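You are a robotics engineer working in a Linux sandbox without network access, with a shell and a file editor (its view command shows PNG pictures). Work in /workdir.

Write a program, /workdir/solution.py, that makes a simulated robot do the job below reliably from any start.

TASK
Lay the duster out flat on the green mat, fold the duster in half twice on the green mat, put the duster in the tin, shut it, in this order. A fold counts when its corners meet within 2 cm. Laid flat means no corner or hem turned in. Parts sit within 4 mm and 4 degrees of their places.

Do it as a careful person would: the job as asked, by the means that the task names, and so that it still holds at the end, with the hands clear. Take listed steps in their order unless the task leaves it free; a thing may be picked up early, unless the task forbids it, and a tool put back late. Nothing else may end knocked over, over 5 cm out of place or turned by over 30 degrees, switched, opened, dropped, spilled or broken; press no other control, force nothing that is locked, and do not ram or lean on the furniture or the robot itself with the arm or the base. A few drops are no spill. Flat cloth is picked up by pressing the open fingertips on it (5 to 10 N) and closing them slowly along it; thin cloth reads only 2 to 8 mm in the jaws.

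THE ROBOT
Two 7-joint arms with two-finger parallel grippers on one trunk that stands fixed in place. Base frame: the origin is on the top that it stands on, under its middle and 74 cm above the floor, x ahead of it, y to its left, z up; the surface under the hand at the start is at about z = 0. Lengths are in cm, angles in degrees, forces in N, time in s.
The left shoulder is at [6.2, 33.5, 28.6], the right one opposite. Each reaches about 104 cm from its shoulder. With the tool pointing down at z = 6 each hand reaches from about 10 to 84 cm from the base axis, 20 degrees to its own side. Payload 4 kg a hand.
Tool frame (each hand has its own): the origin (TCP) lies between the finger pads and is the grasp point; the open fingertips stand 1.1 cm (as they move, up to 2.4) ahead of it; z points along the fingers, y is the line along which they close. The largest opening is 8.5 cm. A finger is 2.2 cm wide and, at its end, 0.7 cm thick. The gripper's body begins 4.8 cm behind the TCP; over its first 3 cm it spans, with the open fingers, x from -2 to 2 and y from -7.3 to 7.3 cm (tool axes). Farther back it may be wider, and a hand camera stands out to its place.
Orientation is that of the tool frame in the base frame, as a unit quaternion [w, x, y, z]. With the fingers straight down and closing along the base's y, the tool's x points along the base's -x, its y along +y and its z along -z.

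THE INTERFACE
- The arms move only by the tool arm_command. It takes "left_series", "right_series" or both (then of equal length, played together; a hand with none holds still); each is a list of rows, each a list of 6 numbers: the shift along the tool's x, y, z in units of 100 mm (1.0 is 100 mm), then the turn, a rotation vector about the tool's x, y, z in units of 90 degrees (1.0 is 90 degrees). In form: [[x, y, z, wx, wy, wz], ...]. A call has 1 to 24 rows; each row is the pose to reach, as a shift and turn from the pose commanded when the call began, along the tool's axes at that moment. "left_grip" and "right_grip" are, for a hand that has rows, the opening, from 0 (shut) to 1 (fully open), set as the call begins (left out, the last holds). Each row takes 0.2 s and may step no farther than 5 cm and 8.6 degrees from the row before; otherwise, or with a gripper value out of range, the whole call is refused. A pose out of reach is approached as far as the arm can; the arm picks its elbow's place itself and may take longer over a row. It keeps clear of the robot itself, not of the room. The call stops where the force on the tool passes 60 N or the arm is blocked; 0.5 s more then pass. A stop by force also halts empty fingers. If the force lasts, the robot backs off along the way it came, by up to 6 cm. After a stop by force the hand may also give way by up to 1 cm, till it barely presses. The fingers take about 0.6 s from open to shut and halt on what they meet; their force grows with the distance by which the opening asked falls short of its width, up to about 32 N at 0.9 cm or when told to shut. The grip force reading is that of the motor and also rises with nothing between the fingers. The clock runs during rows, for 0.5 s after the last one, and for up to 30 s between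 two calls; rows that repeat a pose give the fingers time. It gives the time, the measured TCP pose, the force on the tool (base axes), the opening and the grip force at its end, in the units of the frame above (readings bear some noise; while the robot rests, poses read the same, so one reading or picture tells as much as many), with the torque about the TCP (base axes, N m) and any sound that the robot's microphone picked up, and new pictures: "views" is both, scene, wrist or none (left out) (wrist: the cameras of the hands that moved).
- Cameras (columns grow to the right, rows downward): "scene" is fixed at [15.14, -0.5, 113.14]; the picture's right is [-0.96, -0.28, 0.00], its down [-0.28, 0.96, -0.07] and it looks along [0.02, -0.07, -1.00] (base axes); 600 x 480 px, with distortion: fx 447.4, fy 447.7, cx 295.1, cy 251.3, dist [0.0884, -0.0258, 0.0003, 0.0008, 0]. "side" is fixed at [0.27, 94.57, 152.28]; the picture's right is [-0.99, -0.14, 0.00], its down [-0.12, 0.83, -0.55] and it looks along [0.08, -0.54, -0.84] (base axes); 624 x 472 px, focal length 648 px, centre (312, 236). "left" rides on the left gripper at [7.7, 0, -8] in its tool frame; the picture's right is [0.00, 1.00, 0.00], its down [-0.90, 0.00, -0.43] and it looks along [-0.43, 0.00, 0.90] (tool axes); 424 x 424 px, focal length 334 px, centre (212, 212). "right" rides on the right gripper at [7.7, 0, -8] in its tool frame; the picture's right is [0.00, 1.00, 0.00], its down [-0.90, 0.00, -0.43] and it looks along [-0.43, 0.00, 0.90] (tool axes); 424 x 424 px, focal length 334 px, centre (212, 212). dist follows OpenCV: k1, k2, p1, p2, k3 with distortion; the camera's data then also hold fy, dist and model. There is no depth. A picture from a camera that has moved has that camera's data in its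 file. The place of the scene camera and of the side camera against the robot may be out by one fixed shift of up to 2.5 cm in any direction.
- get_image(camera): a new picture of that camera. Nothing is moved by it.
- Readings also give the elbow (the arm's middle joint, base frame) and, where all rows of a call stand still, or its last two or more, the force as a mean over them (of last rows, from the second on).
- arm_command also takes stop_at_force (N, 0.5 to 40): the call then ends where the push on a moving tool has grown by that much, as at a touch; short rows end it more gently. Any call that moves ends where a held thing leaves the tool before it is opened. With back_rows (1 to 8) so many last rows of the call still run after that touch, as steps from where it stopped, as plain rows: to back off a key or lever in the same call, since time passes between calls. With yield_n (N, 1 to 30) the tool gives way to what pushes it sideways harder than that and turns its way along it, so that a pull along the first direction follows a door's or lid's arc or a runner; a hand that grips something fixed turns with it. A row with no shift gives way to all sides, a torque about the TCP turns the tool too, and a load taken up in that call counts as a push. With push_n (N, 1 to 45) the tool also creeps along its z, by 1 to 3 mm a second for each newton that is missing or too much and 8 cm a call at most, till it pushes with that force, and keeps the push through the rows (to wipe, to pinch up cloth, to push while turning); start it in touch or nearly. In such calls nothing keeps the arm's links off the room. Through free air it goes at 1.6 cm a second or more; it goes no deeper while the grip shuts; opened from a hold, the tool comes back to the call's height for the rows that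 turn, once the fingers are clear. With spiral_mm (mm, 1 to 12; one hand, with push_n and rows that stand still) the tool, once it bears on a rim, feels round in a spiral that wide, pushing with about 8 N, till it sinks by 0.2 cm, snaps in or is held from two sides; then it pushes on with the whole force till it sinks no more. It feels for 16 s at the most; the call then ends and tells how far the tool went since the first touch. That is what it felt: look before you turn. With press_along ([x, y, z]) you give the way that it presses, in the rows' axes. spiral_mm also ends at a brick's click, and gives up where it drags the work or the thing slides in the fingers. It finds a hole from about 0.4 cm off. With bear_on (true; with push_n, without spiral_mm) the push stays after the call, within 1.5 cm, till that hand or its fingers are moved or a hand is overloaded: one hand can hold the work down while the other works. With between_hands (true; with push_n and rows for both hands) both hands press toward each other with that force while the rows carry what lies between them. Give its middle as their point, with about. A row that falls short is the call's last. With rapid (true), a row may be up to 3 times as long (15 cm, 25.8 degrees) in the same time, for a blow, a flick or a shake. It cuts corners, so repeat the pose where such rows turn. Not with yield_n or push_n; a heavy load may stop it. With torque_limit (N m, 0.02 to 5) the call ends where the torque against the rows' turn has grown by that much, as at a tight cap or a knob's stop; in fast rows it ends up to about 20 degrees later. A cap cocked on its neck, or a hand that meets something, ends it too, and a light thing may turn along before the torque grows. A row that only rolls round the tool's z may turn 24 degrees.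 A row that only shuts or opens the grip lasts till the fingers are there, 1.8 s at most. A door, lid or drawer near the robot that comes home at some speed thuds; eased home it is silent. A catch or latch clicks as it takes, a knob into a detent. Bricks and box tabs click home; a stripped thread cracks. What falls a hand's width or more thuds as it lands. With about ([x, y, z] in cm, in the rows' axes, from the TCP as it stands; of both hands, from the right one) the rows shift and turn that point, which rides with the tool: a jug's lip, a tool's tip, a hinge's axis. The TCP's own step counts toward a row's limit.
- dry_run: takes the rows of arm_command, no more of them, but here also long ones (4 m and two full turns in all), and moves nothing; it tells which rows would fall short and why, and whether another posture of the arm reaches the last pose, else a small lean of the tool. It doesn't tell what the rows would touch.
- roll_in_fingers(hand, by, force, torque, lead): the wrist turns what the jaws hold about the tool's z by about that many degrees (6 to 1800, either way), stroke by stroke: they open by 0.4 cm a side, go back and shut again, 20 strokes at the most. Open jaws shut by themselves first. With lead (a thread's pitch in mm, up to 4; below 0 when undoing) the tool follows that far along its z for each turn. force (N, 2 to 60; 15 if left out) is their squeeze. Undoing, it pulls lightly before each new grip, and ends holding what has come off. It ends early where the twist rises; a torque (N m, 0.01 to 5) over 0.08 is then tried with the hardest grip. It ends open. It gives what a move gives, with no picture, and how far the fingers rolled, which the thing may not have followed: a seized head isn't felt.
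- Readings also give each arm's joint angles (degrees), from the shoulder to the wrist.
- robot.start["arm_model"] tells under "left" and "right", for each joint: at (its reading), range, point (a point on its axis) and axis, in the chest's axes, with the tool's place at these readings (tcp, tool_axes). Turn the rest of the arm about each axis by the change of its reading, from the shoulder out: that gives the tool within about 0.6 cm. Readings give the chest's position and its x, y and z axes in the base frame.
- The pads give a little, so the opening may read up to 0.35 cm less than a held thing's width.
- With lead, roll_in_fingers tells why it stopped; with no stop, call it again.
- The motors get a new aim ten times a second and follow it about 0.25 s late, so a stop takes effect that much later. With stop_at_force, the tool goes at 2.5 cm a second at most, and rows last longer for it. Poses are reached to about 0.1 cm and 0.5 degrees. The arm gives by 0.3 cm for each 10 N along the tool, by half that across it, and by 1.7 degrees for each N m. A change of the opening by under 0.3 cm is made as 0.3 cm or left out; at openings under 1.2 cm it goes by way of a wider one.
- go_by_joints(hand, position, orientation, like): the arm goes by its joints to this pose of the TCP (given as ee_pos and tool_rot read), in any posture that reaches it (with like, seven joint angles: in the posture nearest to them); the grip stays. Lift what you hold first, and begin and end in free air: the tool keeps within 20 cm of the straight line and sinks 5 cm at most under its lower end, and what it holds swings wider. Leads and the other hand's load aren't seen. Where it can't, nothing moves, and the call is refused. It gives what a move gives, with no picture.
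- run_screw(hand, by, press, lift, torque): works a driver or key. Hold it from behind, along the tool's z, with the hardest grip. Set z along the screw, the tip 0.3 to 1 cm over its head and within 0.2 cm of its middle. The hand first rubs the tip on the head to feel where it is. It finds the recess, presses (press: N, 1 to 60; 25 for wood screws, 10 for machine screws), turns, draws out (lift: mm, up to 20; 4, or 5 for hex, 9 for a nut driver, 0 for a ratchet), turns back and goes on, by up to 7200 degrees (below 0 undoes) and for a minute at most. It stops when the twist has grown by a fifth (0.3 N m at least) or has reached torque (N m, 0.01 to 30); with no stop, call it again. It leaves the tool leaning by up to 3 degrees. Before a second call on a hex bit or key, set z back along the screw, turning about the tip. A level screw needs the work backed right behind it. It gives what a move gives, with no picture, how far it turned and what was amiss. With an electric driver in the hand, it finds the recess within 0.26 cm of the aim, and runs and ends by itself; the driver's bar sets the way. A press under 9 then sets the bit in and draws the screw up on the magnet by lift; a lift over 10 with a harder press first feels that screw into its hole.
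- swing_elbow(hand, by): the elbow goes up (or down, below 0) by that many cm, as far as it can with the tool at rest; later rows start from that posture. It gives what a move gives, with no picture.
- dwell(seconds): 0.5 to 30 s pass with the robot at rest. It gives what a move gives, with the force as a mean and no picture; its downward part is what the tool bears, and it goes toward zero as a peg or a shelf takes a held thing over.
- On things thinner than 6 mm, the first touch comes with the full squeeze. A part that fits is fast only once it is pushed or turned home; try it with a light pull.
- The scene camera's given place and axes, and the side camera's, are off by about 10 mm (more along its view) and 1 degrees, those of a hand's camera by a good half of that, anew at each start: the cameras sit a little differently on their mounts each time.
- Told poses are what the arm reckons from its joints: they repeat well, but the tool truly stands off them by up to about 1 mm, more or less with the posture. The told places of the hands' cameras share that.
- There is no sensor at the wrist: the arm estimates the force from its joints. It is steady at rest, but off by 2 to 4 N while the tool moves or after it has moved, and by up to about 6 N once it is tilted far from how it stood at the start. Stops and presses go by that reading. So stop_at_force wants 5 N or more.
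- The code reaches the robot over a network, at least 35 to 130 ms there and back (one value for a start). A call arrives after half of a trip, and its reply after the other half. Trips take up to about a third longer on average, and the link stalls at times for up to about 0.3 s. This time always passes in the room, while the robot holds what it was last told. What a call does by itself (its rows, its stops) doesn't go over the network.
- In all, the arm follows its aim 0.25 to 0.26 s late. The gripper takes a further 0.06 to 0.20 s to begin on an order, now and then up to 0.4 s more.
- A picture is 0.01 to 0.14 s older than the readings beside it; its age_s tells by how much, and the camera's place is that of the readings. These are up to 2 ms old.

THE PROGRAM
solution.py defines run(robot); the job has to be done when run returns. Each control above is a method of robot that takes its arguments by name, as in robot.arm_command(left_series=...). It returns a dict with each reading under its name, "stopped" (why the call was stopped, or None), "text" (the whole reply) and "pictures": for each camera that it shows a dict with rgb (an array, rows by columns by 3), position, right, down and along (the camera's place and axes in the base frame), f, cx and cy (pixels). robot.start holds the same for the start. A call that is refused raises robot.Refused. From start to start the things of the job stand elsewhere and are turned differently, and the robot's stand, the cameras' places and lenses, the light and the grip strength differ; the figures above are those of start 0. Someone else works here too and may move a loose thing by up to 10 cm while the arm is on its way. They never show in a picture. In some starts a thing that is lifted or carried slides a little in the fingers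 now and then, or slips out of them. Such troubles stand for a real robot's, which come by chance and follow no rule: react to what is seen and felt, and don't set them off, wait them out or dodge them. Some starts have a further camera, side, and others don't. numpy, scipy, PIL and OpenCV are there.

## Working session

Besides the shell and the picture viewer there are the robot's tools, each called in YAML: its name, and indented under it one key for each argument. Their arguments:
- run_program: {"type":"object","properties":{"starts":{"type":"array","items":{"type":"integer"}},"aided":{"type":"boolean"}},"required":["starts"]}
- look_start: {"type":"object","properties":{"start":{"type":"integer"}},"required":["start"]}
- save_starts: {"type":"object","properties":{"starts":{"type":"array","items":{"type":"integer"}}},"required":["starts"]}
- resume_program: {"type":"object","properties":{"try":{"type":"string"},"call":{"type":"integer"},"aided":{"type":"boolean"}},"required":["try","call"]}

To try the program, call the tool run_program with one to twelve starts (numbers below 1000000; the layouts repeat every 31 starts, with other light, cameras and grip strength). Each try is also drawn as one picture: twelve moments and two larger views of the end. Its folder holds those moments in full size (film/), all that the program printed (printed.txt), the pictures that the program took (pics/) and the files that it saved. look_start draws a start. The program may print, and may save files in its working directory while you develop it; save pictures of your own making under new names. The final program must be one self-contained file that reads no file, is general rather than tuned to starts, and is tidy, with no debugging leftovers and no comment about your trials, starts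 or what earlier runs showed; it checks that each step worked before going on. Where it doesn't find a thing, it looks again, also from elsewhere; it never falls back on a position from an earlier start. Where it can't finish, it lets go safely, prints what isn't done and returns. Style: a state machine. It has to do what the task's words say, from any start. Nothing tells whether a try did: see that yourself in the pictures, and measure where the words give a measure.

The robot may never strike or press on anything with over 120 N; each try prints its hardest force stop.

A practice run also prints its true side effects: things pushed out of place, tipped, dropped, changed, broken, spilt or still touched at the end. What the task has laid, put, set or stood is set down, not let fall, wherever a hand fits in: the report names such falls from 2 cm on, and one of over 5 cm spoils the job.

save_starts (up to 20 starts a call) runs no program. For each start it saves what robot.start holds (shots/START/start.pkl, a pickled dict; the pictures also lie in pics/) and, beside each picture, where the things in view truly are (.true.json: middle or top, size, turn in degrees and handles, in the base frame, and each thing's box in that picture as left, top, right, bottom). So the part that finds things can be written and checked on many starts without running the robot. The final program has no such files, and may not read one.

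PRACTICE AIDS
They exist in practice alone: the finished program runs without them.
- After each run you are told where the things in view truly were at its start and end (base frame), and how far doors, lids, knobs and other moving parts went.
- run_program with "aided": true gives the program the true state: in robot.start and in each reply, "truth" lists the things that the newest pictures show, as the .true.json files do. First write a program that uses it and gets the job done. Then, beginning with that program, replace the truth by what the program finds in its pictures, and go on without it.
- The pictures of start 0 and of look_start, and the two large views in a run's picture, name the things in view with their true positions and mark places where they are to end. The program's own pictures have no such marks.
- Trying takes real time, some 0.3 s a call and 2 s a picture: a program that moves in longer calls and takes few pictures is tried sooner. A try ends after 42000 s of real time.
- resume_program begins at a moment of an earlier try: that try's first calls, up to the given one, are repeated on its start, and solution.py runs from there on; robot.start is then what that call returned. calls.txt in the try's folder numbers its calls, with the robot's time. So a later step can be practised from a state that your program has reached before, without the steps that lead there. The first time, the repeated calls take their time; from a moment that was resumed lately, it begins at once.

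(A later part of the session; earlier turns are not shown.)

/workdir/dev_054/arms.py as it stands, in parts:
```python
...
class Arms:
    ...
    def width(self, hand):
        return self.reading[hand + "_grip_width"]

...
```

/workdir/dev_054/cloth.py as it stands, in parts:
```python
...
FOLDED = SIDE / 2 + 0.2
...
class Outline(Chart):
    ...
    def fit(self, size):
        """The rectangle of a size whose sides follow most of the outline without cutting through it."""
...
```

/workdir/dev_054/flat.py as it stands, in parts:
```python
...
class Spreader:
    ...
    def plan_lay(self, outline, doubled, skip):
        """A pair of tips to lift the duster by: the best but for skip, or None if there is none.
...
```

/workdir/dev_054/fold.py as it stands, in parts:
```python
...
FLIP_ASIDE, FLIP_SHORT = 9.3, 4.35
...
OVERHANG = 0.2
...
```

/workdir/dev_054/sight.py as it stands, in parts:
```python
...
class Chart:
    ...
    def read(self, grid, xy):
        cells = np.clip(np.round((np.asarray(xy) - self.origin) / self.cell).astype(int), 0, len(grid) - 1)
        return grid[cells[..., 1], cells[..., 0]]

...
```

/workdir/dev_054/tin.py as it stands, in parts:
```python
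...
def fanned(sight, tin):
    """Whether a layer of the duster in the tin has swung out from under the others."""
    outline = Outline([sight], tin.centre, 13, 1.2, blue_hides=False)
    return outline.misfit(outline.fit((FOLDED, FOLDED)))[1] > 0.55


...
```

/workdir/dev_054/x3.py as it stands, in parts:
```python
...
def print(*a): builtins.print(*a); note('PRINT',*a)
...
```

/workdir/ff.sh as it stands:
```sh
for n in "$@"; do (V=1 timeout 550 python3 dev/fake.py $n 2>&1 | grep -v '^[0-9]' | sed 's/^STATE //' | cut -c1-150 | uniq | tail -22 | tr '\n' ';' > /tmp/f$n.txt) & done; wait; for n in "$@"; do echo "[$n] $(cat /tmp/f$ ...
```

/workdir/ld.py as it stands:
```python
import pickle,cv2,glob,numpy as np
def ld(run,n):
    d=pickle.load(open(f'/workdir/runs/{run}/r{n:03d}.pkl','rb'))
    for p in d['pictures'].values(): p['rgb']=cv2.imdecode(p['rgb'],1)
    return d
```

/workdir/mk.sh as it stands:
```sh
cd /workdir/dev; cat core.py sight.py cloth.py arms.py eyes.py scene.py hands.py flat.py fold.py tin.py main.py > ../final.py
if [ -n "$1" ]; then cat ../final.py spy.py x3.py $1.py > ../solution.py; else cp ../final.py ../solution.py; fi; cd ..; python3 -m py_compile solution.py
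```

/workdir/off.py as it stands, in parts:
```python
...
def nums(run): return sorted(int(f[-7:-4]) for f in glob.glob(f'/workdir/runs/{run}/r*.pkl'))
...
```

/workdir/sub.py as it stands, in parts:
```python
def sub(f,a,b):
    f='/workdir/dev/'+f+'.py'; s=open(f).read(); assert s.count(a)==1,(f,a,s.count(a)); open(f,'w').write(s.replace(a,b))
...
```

View /workdir/m.png

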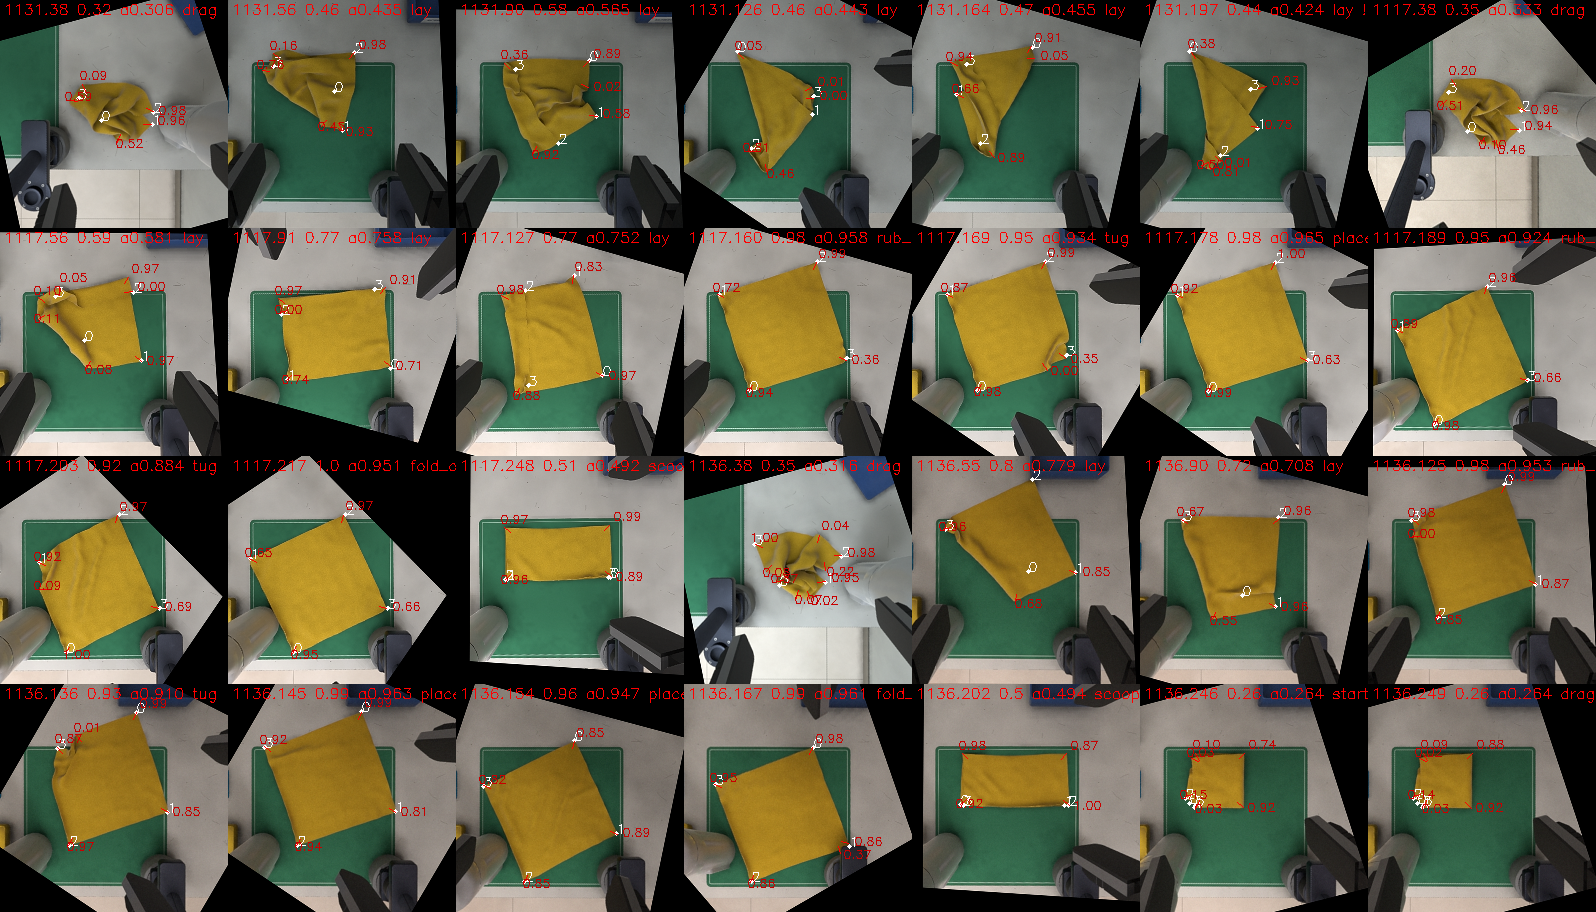

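```bash
cd /workdir; cat > t75.py <<'E'
# pictures of the second fold
from off import *
import pickle
ims=[]
for run in sys.argv[1:]:
    L=open(f'runs/{run}/log.txt').read(); a=int(re.search(r'STATE fold_twice after call (\d+)',L)[1])
    ks=[k for k in nums(run) if a<k<a+50]
    print(run,ks)
    for k in ks:
        d=ld(run,k); t={t['name']:t for t in d.get('truth',[])}.get('duster')
        print('  ',k,list(d['pictures']),t and t['own_corners'])
E
python3 t75.py 054_start1143 054_start1117 054_start1136 054_start1132 | cut -c1-200; for s in 1143 1117 1136 1132; do echo == $s; awk '/^STATE fold_twice/{n++} /^STATE check_folds/{exit} n>=1' runs/054_start$s/log.txt | grep "^    [rl] " | sed -e 's/.* w \([0-9.]*\) \([0-9.]*\) q.*/\1:\2/' | tr '\n' ' '; echo; done
```

```text
054_start1143 [212, 215, 229, 256]
   212 ['right'] [[17.8, 29.0, 0.5], [18.0, 1.1, 0.4], [18.0, 0.8, 1.3], [17.7, 28.5, 0.6]]
   215 ['left'] [[17.8, 29.0, 0.5], [18.0, 1.1, 0.4], [18.0, 0.8, 1.3], [17.7, 28.5, 0.6]]
   229 ['scene', 'right', 'left'] [[18.1, 28.7, 0.5], [20.8, 1.4, 0.3], [23.2, 1.6, 2.5], [17.7, 27.2, 0.7]]
   256 ['right'] [[18.1, 28.6, 0.5], [17.5, 5.7, 1.9], [21.3, 29.0, 0.6], [17.6, 27.0, 0.5]]
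054_start1117 [248, 251, 265]
   248 ['right'] [[18.0, 1.2, 1.3], [17.5, 28.5, 0.8], [17.4, 29.0, 0.8], [18.0, 1.9, 0.9]]
   251 ['left'] [[18.0, 1.2, 1.3], [17.5, 28.5, 0.8], [17.4, 29.0, 0.8], [18.0, 1.9, 0.9]]
   265 ['scene', 'right', 'left'] [[22.0, 0.7, 2.9], [17.1, 27.0, 0.4], [17.4, 28.9, 0.9], [18.5, 1.8, 0.6]]
054_start1136 [202, 205, 219]
   202 ['right'] [[18.2, 29.3, 0.6], [17.9, 1.7, 0.8], [17.9, 0.7, 1.2], [18.0, 28.3, 0.6]]
   205 ['left'] [[18.2, 29.3, 0.6], [17.9, 1.7, 0.8], [17.9, 0.7, 1.2], [18.0, 28.3, 0.6]]
   219 ['scene', 'right', 'left'] [[18.5, 28.9, 0.6], [19.1, 1.2, 1.0], [20.8, 1.4, 4.2], [18.1, 27.2, 0.5]]
054_start1132 [134, 137, 151, 177]
   134 ['right'] [[17.6, 1.5, 0.6], [18.0, 1.3, 1.6], [18.1, 29.0, 1.4], [18.0, 29.1, 0.4]]
   137 ['left'] [[17.6, 1.5, 0.6], [18.0, 1.3, 1.6], [18.1, 29.0, 1.4], [18.0, 29.1, 0.4]]
   151 ['scene', 'right', 'left'] [[19.0, 1.3, 1.2], [19.6, 0.9, 1.9], [18.1, 28.4, 1.2], [18.0, 28.9, 0.4]]
   177 ['right'] [[18.2, 29.0, 1.0], [18.6, 30.0, 0.8], [18.1, 28.7, 0.5], [18.0, 28.9, 0.3]]
== 1143
2.32:0.0 2.32:0.0 8.52:0.1 8.52:0.2 7.0:0.1 3.6:0.1 3.6:0.0 3.6:0.1 3.6:0.1 3.68:1.8 2.88:1.2 2.12:0.8 1.2:2.6 0.32:4.5 0.2:43.4 0.2:43.6 0.2:43.6 0.2:43.7 7.0:0.1 7.0:0.0 0.2:44.0 7.0:0.5 4.52:0.1 2.52:0.0 1.16:0.1 0.56:0.1 0.56:0.0 1.36:0.0 1.36:0.1 0.32:0.4 0.32:0.5 1.28:0.1 1.32:0.0 0.24:0.8 0.24:0.6 1.24:0.1 2.4:0.1 2.4:0.0 0.16:43.6 2.4:0.0 2.4:0.1 2.4:0.0 2.4:0.1 0.16:44.0 3.36:0.1 3.36:0.1 
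== 1117
2.31:0.1 2.31:0.0 8.49:0.0 8.49:0.0 6.99:0.1 3.63:0.1 3.63:0.1 3.63:0.0 3.63:0.0 3.63:0.7 2.85:0.1 2.01:4.6 1.32:0.8 0.36:4.0 0.27:36.8 0.27:37.4 0.24:36.9 0.24:37.3 6.99:0.0 6.99:0.1 0.24:36.8 6.99:0.1 4.47:0.1 2.49:0.0 1.23:0.0 0.51:0.2 0.51:0.1 1.32:0.0 1.32:0.1 0.33:2.2 0.33:2.5 1.32:0.1 1.32:0.1 0.24:30.9 0.36:0.8 1.35:0.0 2.37:0.1 2.37:0.0 0.24:37.2 2.37:0.1 2.37:0.1 2.37:0.2 2.37:0.0 0.24:36.9 3.45:0.1 3.45:0.0 
== 1136
2.32:0.1 2.32:0.1 2.32:0.0 2.32:0.1 8.51:0.1 8.51:0.0 6.99:0.1 3.65:0.0 3.65:0.0 3.65:0.0 3.65:0.1 3.69:1.7 2.96:1.3 1.99:2.4 1.27:2.1 0.44:2.6 0.25:29.8 0.25:29.4 0.25:29.6 0.25:29.4 6.99:0.0 6.99:0.0 0.25:29.6 6.99:0.1 4.52:0.0 2.53:0.1 1.31:0.0 0.51:0.5 0.51:0.0 1.31:0.1 1.31:0.0 0.32:1.4 0.32:2.0 1.31:0.1 1.31:0.0 0.32:2.4 0.32:1.5 1.31:0.1 2.39:0.1 2.39:0.0 0.25:30.1 2.39:0.1 2.39:0.0 2.39:0.0 2.39:0.0 0.25:29.6 3.44:0.1 3.44:0.1 
== 1132
2.31:0.1 2.31:0.1 8.47:0.1 8.47:0.0 7.0:0.0 3.6:0.0 3.6:0.1 3.6:0.1 3.6:0.1 3.67:2.0 2.92:1.2 2.18:1.4 1.22:3.3 0.37:3.6 0.27:41.9 0.27:42.1 0.27:42.2 0.27:41.4 7.0:0.1 7.0:0.0 0.27:41.5 7.0:0.1 4.49:0.1 2.48:0.0 1.29:0.1 0.61:0.5 0.61:0.0 1.29:0.1 1.29:0.0 0.41:0.5 0.41:0.1 1.33:0.0 1.33:0.0 0.27:3.4 0.31:3.5 1.29:0.0 2.35:0.0 2.35:0.1 0.24:42.1 2.35:0.0 2.35:0.0 2.35:0.0 2.35:0.1 0.24:41.6 3.43:0.0 3.43:0.0 
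```

```bash
cd /workdir/dev && grep -n "OVERHANG\|FLIP_SHORT\|MOST_SECONDS" *.py && cat mk.sh ff.sh && wc -l *.py
```

```text
fold.py:14:FLIP_ASIDE, FLIP_SHORT = 9.3, 4.35
fold.py:16:OVERHANG = 0.2
fold.py:47:    start, end = near + SCOOP_DEPTH * unit(way), outline.rim_toward(near + FOLDED * unit(way), way) - FLIP_SHORT * unit(way)
main.py:5:MOST_SECONDS, MOST_TROUBLES = 1500, 8
main.py:28:        while state != "done" and self.troubles < MOST_TROUBLES and self.arms.reading["time"] < MOST_SECONDS:
main.py:152:        square = outline.fit((FOLDED, FOLDED + OVERHANG))
main.py:190:            if self.arms.reading["time"] < MOST_SECONDS / 2:
s10.py:56:        LIMIT['look']=level; note('>> V aside',FLIP_ASIDE,'layers',FLIP_SHORT)
s11.py:38:        LIMIT['look']=level; note('>> V aside',9.0,'layers',FLIP_SHORT)
s12.py:18:        LIMIT['look']=level; note('>> V aside',9.0,'layers',FLIP_SHORT)
s13.py:18:        LIMIT['look']=level; note('>> V aside',9.0,'layers',FLIP_SHORT)
s14.py:18:        LIMIT['look']=level; note('>> V aside',FLIP_ASIDE,'layers',FLIP_SHORT)
st9.py:23:        LIMIT['look']=level; note('>> V aside',FLIP_ASIDE,'layers',FLIP_SHORT)cat: mk.sh: No such file or directory
cat: ff.sh: No such file or directory
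```

```bash
cd /workdir/dev && cat main.py
```

```text
# ---------------------------------------------------------------- the job

MOST_SECONDS, MOST_TROUBLES = 1500, 8
STEPS = {"laying the duster flat on the mat": ("find_things", "make_room", "spread", "unfold"),
         "folding it twice": ("fold_once", "fold_twice", "check_folds"),
         "putting it in the tin": ("put_back", "stow", "check_tin"),
         "shutting the tin": ("shut", "check_lid")}


class Job:
    """The state machine. Each state looks whether the step before it has worked, acts, and names the next."""

    def __init__(self, robot):
        self.robot, self.arms = robot, Arms(robot)
        self.eyes = Eyes(robot, self.arms)
        self.scene = Scene(self.arms, self.eyes)
        self.hands = Hands(self.arms, self.eyes, self.scene)
        self.spreader = Spreader(self.hands)
        self.tin_moves = self.drags = self.lays = self.tugs = self.idle = self.restarts = self.troubles = 0
        self.least_flaw, self.rubbed = np.inf, []
        self.flat = self.tin_home = None
        self.pressed_home = False

    def run(self):
        state, mishaps = "find_things", (Trouble, self.robot.Refused)
        while state != "done" and self.troubles < MOST_TROUBLES and self.arms.reading["time"] < MOST_SECONDS:
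            try:
                state, self.troubles = getattr(self, state)(), 0
            except mishaps as trouble:
                print(f"{state}: {trouble}")
                self.troubles += 1
                for remedy in (self.clear_empty_hands, self.trail_out, self.set_down):
                    with suppress(*mishaps):
                        remedy()
                state = "spread" if state in ("unfold", "fold_once") else state
        if state != "done":
            reached = [state in states for states in STEPS.values()].index(True)
            print("Not done:", ", ".join(list(STEPS)[reached:]))

    def holding(self):
        return [hand for hand in HANDS if self.arms.holds(hand)]

    def clear_empty_hands(self):
        arms = self.arms
        for hand in HANDS:
            if not arms.holds(hand):
                arms.hold([hand], 1, grip={hand: max(arms.width(hand), 2.5)})
                if arms.where(hand)[2] < 8:
                    self.hands.lift(hand)
                elif self.troubles > 2:
                    arms.retreat(hand)

    def trail_out(self):
        """Lays a duster that hangs from one hand down on the mat."""
        holding = self.holding()
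        if len(holding) == 1 and self.arms.where(holding[0])[2] > 8 and self.arms.width(holding[0]) < 2:
            self.scene.park(OTHER[holding[0]])
            self.spreader.trail(holding[0], self.scene.mat.yaw - 105, hanging=True)

    def set_down(self):
        """Lowers what the hands still hold till it rests, lets go and takes them clear."""
        arms, holding = self.arms, self.holding()
        if holding:
            arms.move({hand: arms.where(hand) * (1 - UP) + 1.5 * UP for hand in holding}, step=0.5, stop_at_force=5)
            arms.hold(holding, 2, grip={hand: arms.width(hand) + 2.2 for hand in holding})
            self.hands.lift(*holding)
        self.scene.mind(*(box for box in (self.scene.tin, self.scene.lid) if box))

    def start_over(self, state):
        self.least_flaw, self.tugs, self.rubbed, self.lays, self.restarts = np.inf, 0, [], 2, self.restarts + 1
        return state

    def shift_tin(self, zones, worth):
        """Moves the tin out of some zones, as near its own place as they allow; False if it may stay."""
        scene = self.scene
        scene.measure(scene.tin)
        self.tin_home = self.tin_home or Rect(scene.tin.centre, scene.tin.yaw, TIN_SIDE)
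        goal, gain = free_place(scene.tin, self.tin_home, scene.lid, zones)
        self.tin_moves = self.tin_moves + 1 if gain > worth and self.tin_moves < 3 else 0
        if self.tin_moves:
            move_tin(self.arms, scene, goal)
        return self.tin_moves > 0

    def find_things(self):
        self.arms.set_posture("right", PARK["right"])
        self.scene.find_mat()
        self.scene.find_boxes()
        return "make_room"

    def make_room(self):
        mat = self.scene.mat
        zones = [Rect(mat.at(5, -2), mat.yaw, mat.size + [10, 12]), Rect(mat.at(0, -30), mat.yaw, (28, 24))]
        return "make_room" if self.shift_tin(zones, 12) else "spread"

    def spread(self):
        spreader, mat, outline = self.spreader, self.scene.mat, self.scene.find_duster()
        sheet = outline.fit((SIDE, SIDE)).facing(mat.yaw + 15)
        tips = outline.corner_tips(sheet)
        share, (slack, bulge) = outline.share(sheet), outline.flaws(tips)
        short = np.array([dist(tip.place, corner) for tip, corner in zip(tips, sheet.corners())])
        turned_in = short + [0.6 * (0 < tip.quality < 0.55) for tip in tips]
        flaw, k = max(slack, 1.4 * bulge, 40 * (0.985 - share), short.max()), turned_in.argmax()
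        self.idle = self.idle + 1 if flaw > self.least_flaw - 0.15 else 0
        self.least_flaw, self.tugs = min(flaw, self.least_flaw), self.tugs + 1
        placed = spare(sheet, mat) > -0.4 - 0.15 * self.tugs
        allowed = 3.2 if self.idle >= 3 else min(1.0 + 0.15 * (self.lays + self.tugs) + 1.0 * (not placed), 3.2)
        rubs = self.rubbed.count(k)
        may_rub = flaw < 3.2 and rubs < (3 if placed else 1) and len(self.rubbed) < 5
        if may_rub and turned_in[k] > 1.35 + 0.1 * len(self.rubbed):
            self.rubbed.append(k)
            spreader.rub_out(outline, tips[k], sheet.corners()[k], rubs == 1 and tips[k].quality < 0.55)
        elif flaw < allowed and placed:
            self.flat = outline, tips
            return "fold_once"
        elif flaw < allowed and self.tugs < 12:
            self.least_flaw = np.inf
            spreader.place(outline, sheet, tips)
        elif flaw < 7.5 and bulge < 2.9 and self.idle < (3 if flaw < 3.2 else 2) and self.tugs < 10:
            spreader.smooth(outline, sheet, tips, self.idle + self.troubles)
        else:
            self.least_flaw, self.tugs, self.rubbed = np.inf, 0, []
            self.open_heap(outline, share)
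        return "spread"

    def open_heap(self, outline, share):
        """Draws a heap out by one corner, or lays it anew by two, as far as it has got."""
        spreader = self.spreader
        heaped = outline.centre[1] < self.scene.mat.centre[1] - 22 or self.scene.tin.outside(outline.centre) < 0
        pair = None if heaped else spreader.plan_lay(outline, self.lays > 0 and share < 0.62, self.troubles)
        if pair:
            self.lays += 1
            spreader.lay(outline, pair)
        else:
            self.drags += 1
            spreader.drag(outline, self.drags - 1)

    def unfold(self):
        """Lifts a badly folded duster by the open corner of its top layer, so that it falls open."""
        outline = self.scene.find_duster()
        self.spreader.drag(outline, 0, outline.farthest(self.scene.mat.yaw + 135))
        return "spread"

    def fold_once(self):
        self.tugs = 0
        fold_sheet(self.hands, *self.flat)
        return "fold_twice"

    def packet(self, outline, allowed):
        """The square that the twice folded duster fills, or None where its corners do not meet."""
        square = outline.fit((FOLDED, FOLDED + OVERHANG))
        ruffled = self.restarts < 2 and outline.ruffled(square)
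        return None if ruffled or sum(outline.misfit(square)) > allowed + 0.5 * self.restarts else square

    def fold_twice(self):
        mat, outline = self.scene.mat, self.scene.find_duster()
        strip = outline.fit((SIDE, FOLDED)).facing(mat.yaw + 90)
        short, over = outline.misfit(strip)
        askew = strip.size[0] < SIDE or mat.outside(strip.corners()).max() > 2.5
        if askew or over > 0.9 + 0.4 * self.restarts or short > 5.5 - self.tugs:
            return self.start_over("unfold")
        if short > 1.6 + self.tugs / 2:
            self.tugs += 1
            straighten_strip(self.spreader, outline, strip)
            return "fold_twice"
        fold_strip(self.hands, outline, strip)
        return "check_folds"

    def check_folds(self):
        return "put_back" if self.packet(self.scene.find_duster(), 1.08) else self.start_over("unfold")

    def put_back(self):
        return "put_back" if self.shift_tin([Rect(self.scene.duster, self.scene.mat.yaw, FOLDED + 3)], 3) else "stow"

    def stow(self):
        outline = self.scene.find_duster()
        packet = self.packet(outline, 1.5)
        if packet is None:
            return self.start_over("make_room")
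        stow_packet(self.hands, outline, packet.facing(self.scene.mat.yaw - 90))
        return "check_tin"

    def check_tin(self):
        sight, tin = self.scene.measure(self.scene.tin), self.scene.tin
        if not lies_in_tin(sight, tin):
            return self.start_over("make_room")
        if fanned(sight, tin):
            print("check_tin: the duster's layers have shifted")
            if self.arms.reading["time"] < MOST_SECONDS / 2:
                return self.start_over("make_room")
        return "shut"

    def shut(self):
        self.scene.measure(self.scene.lid)
        self.pressed_home = put_lid_on(self.arms, self.scene)
        return "check_lid"

    def check_lid(self):
        tin, lid, knob = self.scene.tin, self.scene.lid, self.scene.find_knob()
        if self.pressed_home and dist(knob, tin.centre) < 1.2:
            return "done"
        self.pressed_home = False
        if tin.outside(knob) < TIN_SIDE / np.sqrt(2) and dist(knob, lid.centre) > 3:
            take_lid_off(self.arms, self.scene, knob)
            return "check_lid"
        lid.centre = knob
        return "check_tin"


def run(robot):
    Job(robot).run()
```

```bash
cd /workdir && cat mk.sh ff.sh; sed -n 1,130p dev/fold.py; grep -n "def scoop" -A48 dev/hands.py
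```

```text
cd /workdir/dev; cat core.py sight.py cloth.py arms.py eyes.py scene.py hands.py flat.py fold.py tin.py main.py > ../final.py
if [ -n "$1" ]; then cat ../final.py spy.py x3.py $1.py > ../solution.py; else cp ../final.py ../solution.py; fi; cd ..; python3 -m py_compile solution.py
for n in "$@"; do (V=1 timeout 550 python3 dev/fake.py $n 2>&1 | grep -v '^[0-9]' | sed 's/^STATE //' | cut -c1-150 | uniq | tail -22 | tr '\n' ';' > /tmp/f$n.txt) & done; wait; for n in "$@"; do echo "[$n] $(cat /tmp/f$n.txt)"; done


# ---------------------------------------------------------------- folding

# Distance before the end, height and lean of the hands while they lay the hanging halves down.
DRAPE_PATH = ((19.7, 15, 15), (18.4, 12.9, 15), (14.4, 11.7, 15), (10, 9.4, 17), (5, 5.3, 21), (0, 1.0, 25))
# Where the hands end that, against the mat's middle.
DRAPE_END = np.array([15.0, -1.9])
# Share of the way, height as a share of it, and tilt of the hand that takes one end of the strip over to the other.
FLIP_PATH = ((0.03, 0.12, -39), (0.18, 0.3, -25), (0.5, 0.41, -5), (0.75, 0.35, 8), (0.95, 0.2, 12), (1, 0.05, 13))
# Distance, height and tilt of the open hand that then strokes the end down and leaves.
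FLIP_STROKE = ((-0.5, 2.0, 8), (1.0, 1.7, 2), (3.8, 1.5, 0), (3.8, 5, 0), (0, 12, 0))
# How far from the crease that hand holds the end, and how far short of the other end it lets go.
FLIP_ASIDE, FLIP_SHORT = 9.3, 4.35
# That leaves the upper half a little long, for it draws back when the folded duster is lifted.
OVERHANG = 0.2


def fold_sheet(hands, outline, tips):
    """Lifts the duster along its middle line, turns it by a quarter and lays the hanging halves down together."""
    mat = hands.scene.mat
    corners = np.array([tip.place for tip in tips])
    near, *_, far = sorted((corners + np.roll(corners, 1, 0)) / 2, key=lambda middle: middle @ unit(mat.yaw))
    along = heading(far - near)
    near, far = (outline.rim_toward((near + far) / 2, along + turn) for turn in (180, 0))
    later = {hand: [(mat.at(*DRAPE_END + [0, side * SIDE / 2]), mat.yaw + 90 - along)] for hand, side in zip(HANDS, (1, -1))}
    pair = Pair(hands, {"right": Tip(near, along, 0), "left": Tip(far, along + 180, 0)}, dict.fromkeys(HANDS, AT_HEM), later)
    pair.take(outline)
    pair.go([(pair.middle, 15, pair.along, 0), (mat.at(*DRAPE_END - [9, 0]), 15, mat.yaw + 50, -5)])
    pair.go([(mat.at(*DRAPE_END - [before, 0]), z, mat.yaw + 90, -lean) for before, z, lean in DRAPE_PATH], step=2.0)
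    pair.release()
    hands.scene.duster = mat.at(*DRAPE_END - [5, 0])


def straighten_strip(spreader, outline, strip):
    """Draws out the end of the strip's crease that falls shortest."""
    ends = [(outline.farthest(strip.yaw + turn).place, strip.at(*strip.size * [side, -1] / 2), strip.yaw + turn + 180)
            for side, turn in ((1, -45), (-1, -135))]
    place, corner, inward = max(ends, key=lambda end: dist(*end[:2]))
    spreader.tug(outline, Tip(place, inward, 0), corner - place, curl=0.5)


def fold_strip(hands, outline, strip):
    """Takes the right end of the once folded duster over onto its left end."""
    arms, way = hands.arms, strip.yaw
    near = hands.scoop(outline, strip, FLIP_ASIDE)
    start, end = near + SCOOP_DEPTH * unit(way), outline.rim_toward(near + FOLDED * unit(way), way) - FLIP_SHORT * unit(way)
    route = [edge_on(start + share * (end - start), 1.1 + z * dist(start, end), way, 0.3, tilt) for share, z, tilt in FLIP_PATH]
    hands.make_sure(arms.move({"right": route}, step=1.5, turn=5), "right")
    arms.hold(["right"], 3, grip={"right": 3.4})
    arms.move({"right": [edge_on(end + d * unit(way), z, way, 3.4, tilt) for d, z, tilt in FLIP_STROKE]}, step=1.2)
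    hands.scene.duster = strip.centre + SIDE / 4 * unit(way)
131:    def scoop(self, outline, shape, aside):
132-        """Takes all layers at a shape's near edge by their faces, so far aside of its crease; gives the edge's place.
133-
134-        The left hand raises the crease's corner. The right goes in beneath it and slides along under the edge.
135-        """
136-        def reaching(aside, depth=SCOOP_DEPTH, z=1.3, opening=SCOOP_OPENING, tilt=SCOOP_TILT, roll=0):
137-            return edge_on(corner + depth * way + aside * side, z, shape.yaw, opening, tilt, roll)
138-
139-        def raising(path):
140-            return [np.r_[corner + depth * way + off * side, z, yaw + share * RAISE_TURN, share * RAISE_LEAN @ shape.axes()]
141-                    for depth, off, z, share in path]
142-
143-        def close(aside, *widths):
144-            for width in widths:
145-                arms.play({"right": np.tile(reaching(aside, opening=max(width, 0.3)), (3, 1))}, grip={"right": width})
146-
147-        def comb():
148-            """Draws the layers out through a narrowing slot; False if that pulls the crease from the left hand."""
149-            close(COMB_START, 4.5, 2.5)
150-            for slot in COMB_SLOTS:
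151-                arms.move({"right": reaching(COMB_START, opening=1.3)}, step=1.2, grip={"right": 1.3})
152-                close(COMB_START, slot)
153-                arms.move({"right": reaching(aside, opening=slot)}, step=0.6, stop_at_force=8)
154-                arms.hold(["right"], 2, grip={"right": 1.3})
155-                if not arms.holds("left"):
156-                    return False
157-            return True
158-
159-        arms, (way, side) = self.arms, shape.axes()
160-        edge = outline.rim_toward(shape.at(0, aside - FOLDED / 2), shape.yaw + 180)
161-        corner = edge - aside * side
162-        entry = [reaching(SCOOP_ENTRY, depth, z, tilt=tilt, roll=SCOOP_ROLL) for depth, z, tilt in ENTRY_PATH]
163-        arms.travel("right", entry[0], grip={"right": SCOOP_OPENING})
164-        self.take_layers("left", corner + 6 * way + RAISE_ASIDE * side, shape.yaw, AT_CREASE, outline)
165-        yaw = arms.where("left")[3]
166-        self.make_sure(arms.move({"left": raising(RAISE_PATH)}, step=1.0, turn=4), "left")
167-        under = (arms.move({"right": entry[1:3]}, step=2.0, stop_at_force=15)
168-                 and arms.move({"right": entry[3]}, step=1.0, stop_at_force=15))
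169-        slide = [reaching((SCOOP_ENTRY + COMB_START) / 2, roll=0.6 * SCOOP_ROLL), reaching(COMB_START, roll=7)]
170-        arms.move({"left": raising(LOWER_PATH), "right": slide if under else entry[0]}, step=0.8, turn=4)
171-        combed = under and comb()
172-        arms.hold(["left"], 2, grip={"left": 2.4})
173-        arms.move({"left": raising(LEAVE_PATH)})
174-        if combed:
175-            close(aside, 0)
176-        self.scene.park("left")
177-        if not arms.holds("right") or arms.width("right") < 0.15:
178-            if under:
179-                close(aside, 2.5)
```

```bash
cd /workdir/dev && cat > /tmp/e.py <<'E'
from sub import *
sub('fold','FLIP_ASIDE, FLIP_SHORT = 9.3, 4.35\n# That leaves the upper half a little long, for it draws back when the folded duster is lifted.\nOVERHANG = 0.2\n','FLIP_ASIDE, FLIP_SHORT = 9.3, 4.6\n')
sub('main','outline.fit((FOLDED, FOLDED + OVERHANG))','outline.fit((FOLDED, FOLDED))')
sub('hands','arms.width("right") < 0.15','arms.width("right") < 0.18')
sub('main','''        pair = None if heaped else spreader.plan_lay(''','''        stuck = share < 0.62 and self.lays > 3 * max(self.drags, 1)
        pair = None if heaped or stuck else spreader.plan_lay(''')
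E
PYTHONPATH=. python3 /tmp/e.py; sed -n 176,190p hands.py; grep -n "def drag" -A26 flat.py; cd ..; sh mk.sh s19; (timeout 150 sh ff.sh 3 8)
```

```text
        self.scene.park("left")
        if not arms.holds("right") or arms.width("right") < 0.15:
            if under:
                close(aside, 2.5)
                arms.move({"right": [reaching(aside, depth, z, 2.5, tilt) for depth, z, tilt in EXIT_PATH]}, step=1.2)
            raise Trouble("the duster's edge does not come between the fingers")
        return edge

    def make_sure(self, arrived, *hands):
        """Makes sure that hands which carry the duster have arrived and still hold it."""
        if not all(self.arms.holds(hand) for hand in hands):
            raise Trouble("the duster slipped out of the fingers")
        if not arrived:
            raise Trouble("the hands were stopped on their way")

53:    def drag(self, outline, attempt, corner=None):
54-        """Takes the duster by one point and trails it: flat where it lies before the mat, else hanging."""
55-        mat, tin = self.scene.mat, self.scene.tin
56-        way = unit(mat.yaw + 75)
57-        tips = outline.tips + [outline.farthest(heading(way) + turn) for turn in (0, -90, 180, 90)]
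58-        hanging = attempt > 1 or (outline.centre - mat.centre) @ way > -15 or tin.outside(outline.rim).min() < 0.5
59-        if corner:
60-            tips, hanging = [corner], True
61-        elif tin.outside(outline.centre) < 0:
62-            tips = [Tip(tin.centre - ON_TOP.depth * unit(tin.yaw), tin.yaw, 0)]
63-            self.scene.mind(self.scene.lid)
64-        plans = []
65-        for tip in tips:
66-            later = [(mat.at(*DRAG_PATH[-1][0]), nearest(mat.yaw - 97 - tip.inward, 0))]
67-            hand, p, cost = self.hands.nearer_hand(tip, ON_TOP, later, "left")
68-            plans.append((cost - 3 * tip.quality - (0 if hanging else tip.place @ way), hand, p, tip))
69-        plans.sort(key=lambda plan: plan[0])
70-        _, hand, p, tip = plans[attempt % 2 if hanging and len(plans) > 1 else 0]
71-        self.scene.park(OTHER[hand])
72-        self.hands.take(hand, p, tip, ON_TOP, outline)
73-        self.trail(hand, tip.inward, hanging)
74-        self.scene.mind(tin, self.scene.lid)
75-        self.scene.duster = mat.at(11, -2)
76-
77-    def plan_lay(self, outline, doubled, skip):
78-        """A pair of tips to lift the duster by: the best but for skip, or None if there is none.
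79-
[3] find_things 0 0;make_room 22 31.4;make_room 31 45.6;spread 33 48.2;spread 52 75.2;spread 90 136.2;spread 103 153.6;spread 116 178.4;fold_once 123 194.8;fold_twice 150 241.2;check_folds 197 308.2;put_back 199 311.2;put_back 208 327.2;stow 210 329.8;check_tin 235 372.2;shut 237 374.8;check_lid 248 390.2;sim 397 cpu 34;
[8] check_tin: the duster's layers have shifted;make_room 222 347.2;make_room 231 362.2;spread 233 364.8;spread 275 441.4;spread 290 459.4;spread 303 483.6;fold_once 310 500.0;fold_twice 337 546.4;check_folds 384 613.6;put_back 386 616.6;put_back 395 632.8;stow 397 635.4;check_tin 422 675.8;check_tin: the duster's layers have shifted;make_room 424 678.4;make_room 433 693.4;spread 435 696.0;spread 477 772.6;spread 492 790.4;ENOUGH;sim 815 cpu 77;
Traceback (most recent call last):
  File "/tmp/e.py", line 1, in <module>
    from sub import *
ModuleNotFoundError: No module named 'sub'
```

```bash
cd /workdir && ls sub.py && cp /tmp/e.py e_.py && python3 e_.py; rm -f e_.py; grep -n "OVERHANG\|FLIP_SHORT =\|0.18\|stuck" dev/fold.py dev/main.py dev/hands.py | cut -c1-160; sh mk.sh s19; (timeout 100 sh ff.sh 3); sh mk.sh; wc solution.py; grep -n "open(\|imwrite\|truth\|pickle\|spy\|note(" solution.py; grep -n "print(" solution.py; python3 -m pyflakes solution.py 2>&1 | head
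```

```text
sub.py
dev/fold.py:10:FLIP_PATH = ((0.03, 0.12, -39), (0.18, 0.3, -25), (0.5, 0.41, -5), (0.75, 0.35, 8), (0.95, 0.2, 12), (1, 0.05, 13))
dev/fold.py:14:FLIP_ASIDE, FLIP_SHORT = 9.3, 4.6
dev/main.py:131:        stuck = share < 0.62 and self.lays > 3 * max(self.drags, 1)
dev/main.py:132:        pair = None if heaped or stuck else spreader.plan_lay(outline, self.lays > 0 and share < 0.62, self.troubles)
dev/hands.py:177:        if not arms.holds("right") or arms.width("right") < 0.18:
[3] find_things 0 0;make_room 22 31.4;make_room 31 45.6;spread 33 48.2;spread 52 75.2;spread 90 136.2;spread 103 153.6;spread 116 178.4;fold_once 123 194.8;fold_twice 150 241.2;check_folds 197 308.2;put_back 199 311.2;put_back 208 327.2;stow 210 329.8;check_tin 235 372.2;shut 237 374.8;check_lid 248 390.2;sim 397 cpu 36;
 1857 11916 96302 solution.py
1676:                print(f"{state}: {trouble}")
1684:            print("Not done:", ", ".join(list(STEPS)[reached:]))
1834:            print("check_tin: the duster's layers have shifted")
python3.13: No module named pyflakes
```

```bash
cd /workdir && sed -i 's/MOST_SECONDS, MOST_TROUBLES = 1500, 8/MOST_SECONDS, MOST_TROUBLES = 1400, 8/' dev/main.py && sh mk.sh && cp -r dev dev_055 && cp solution.py solution_055.py && cmp solution.py final.py && python3 -c "
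import importlib.util as u
s=u.spec_from_file_location('s','solution.py');m=u.module_from_spec(s);s.loader.exec_module(m);print(m.run,m.MOST_SECONDS)"
```

```text
<function run at 0x7fd67bf46de0> 1400
```

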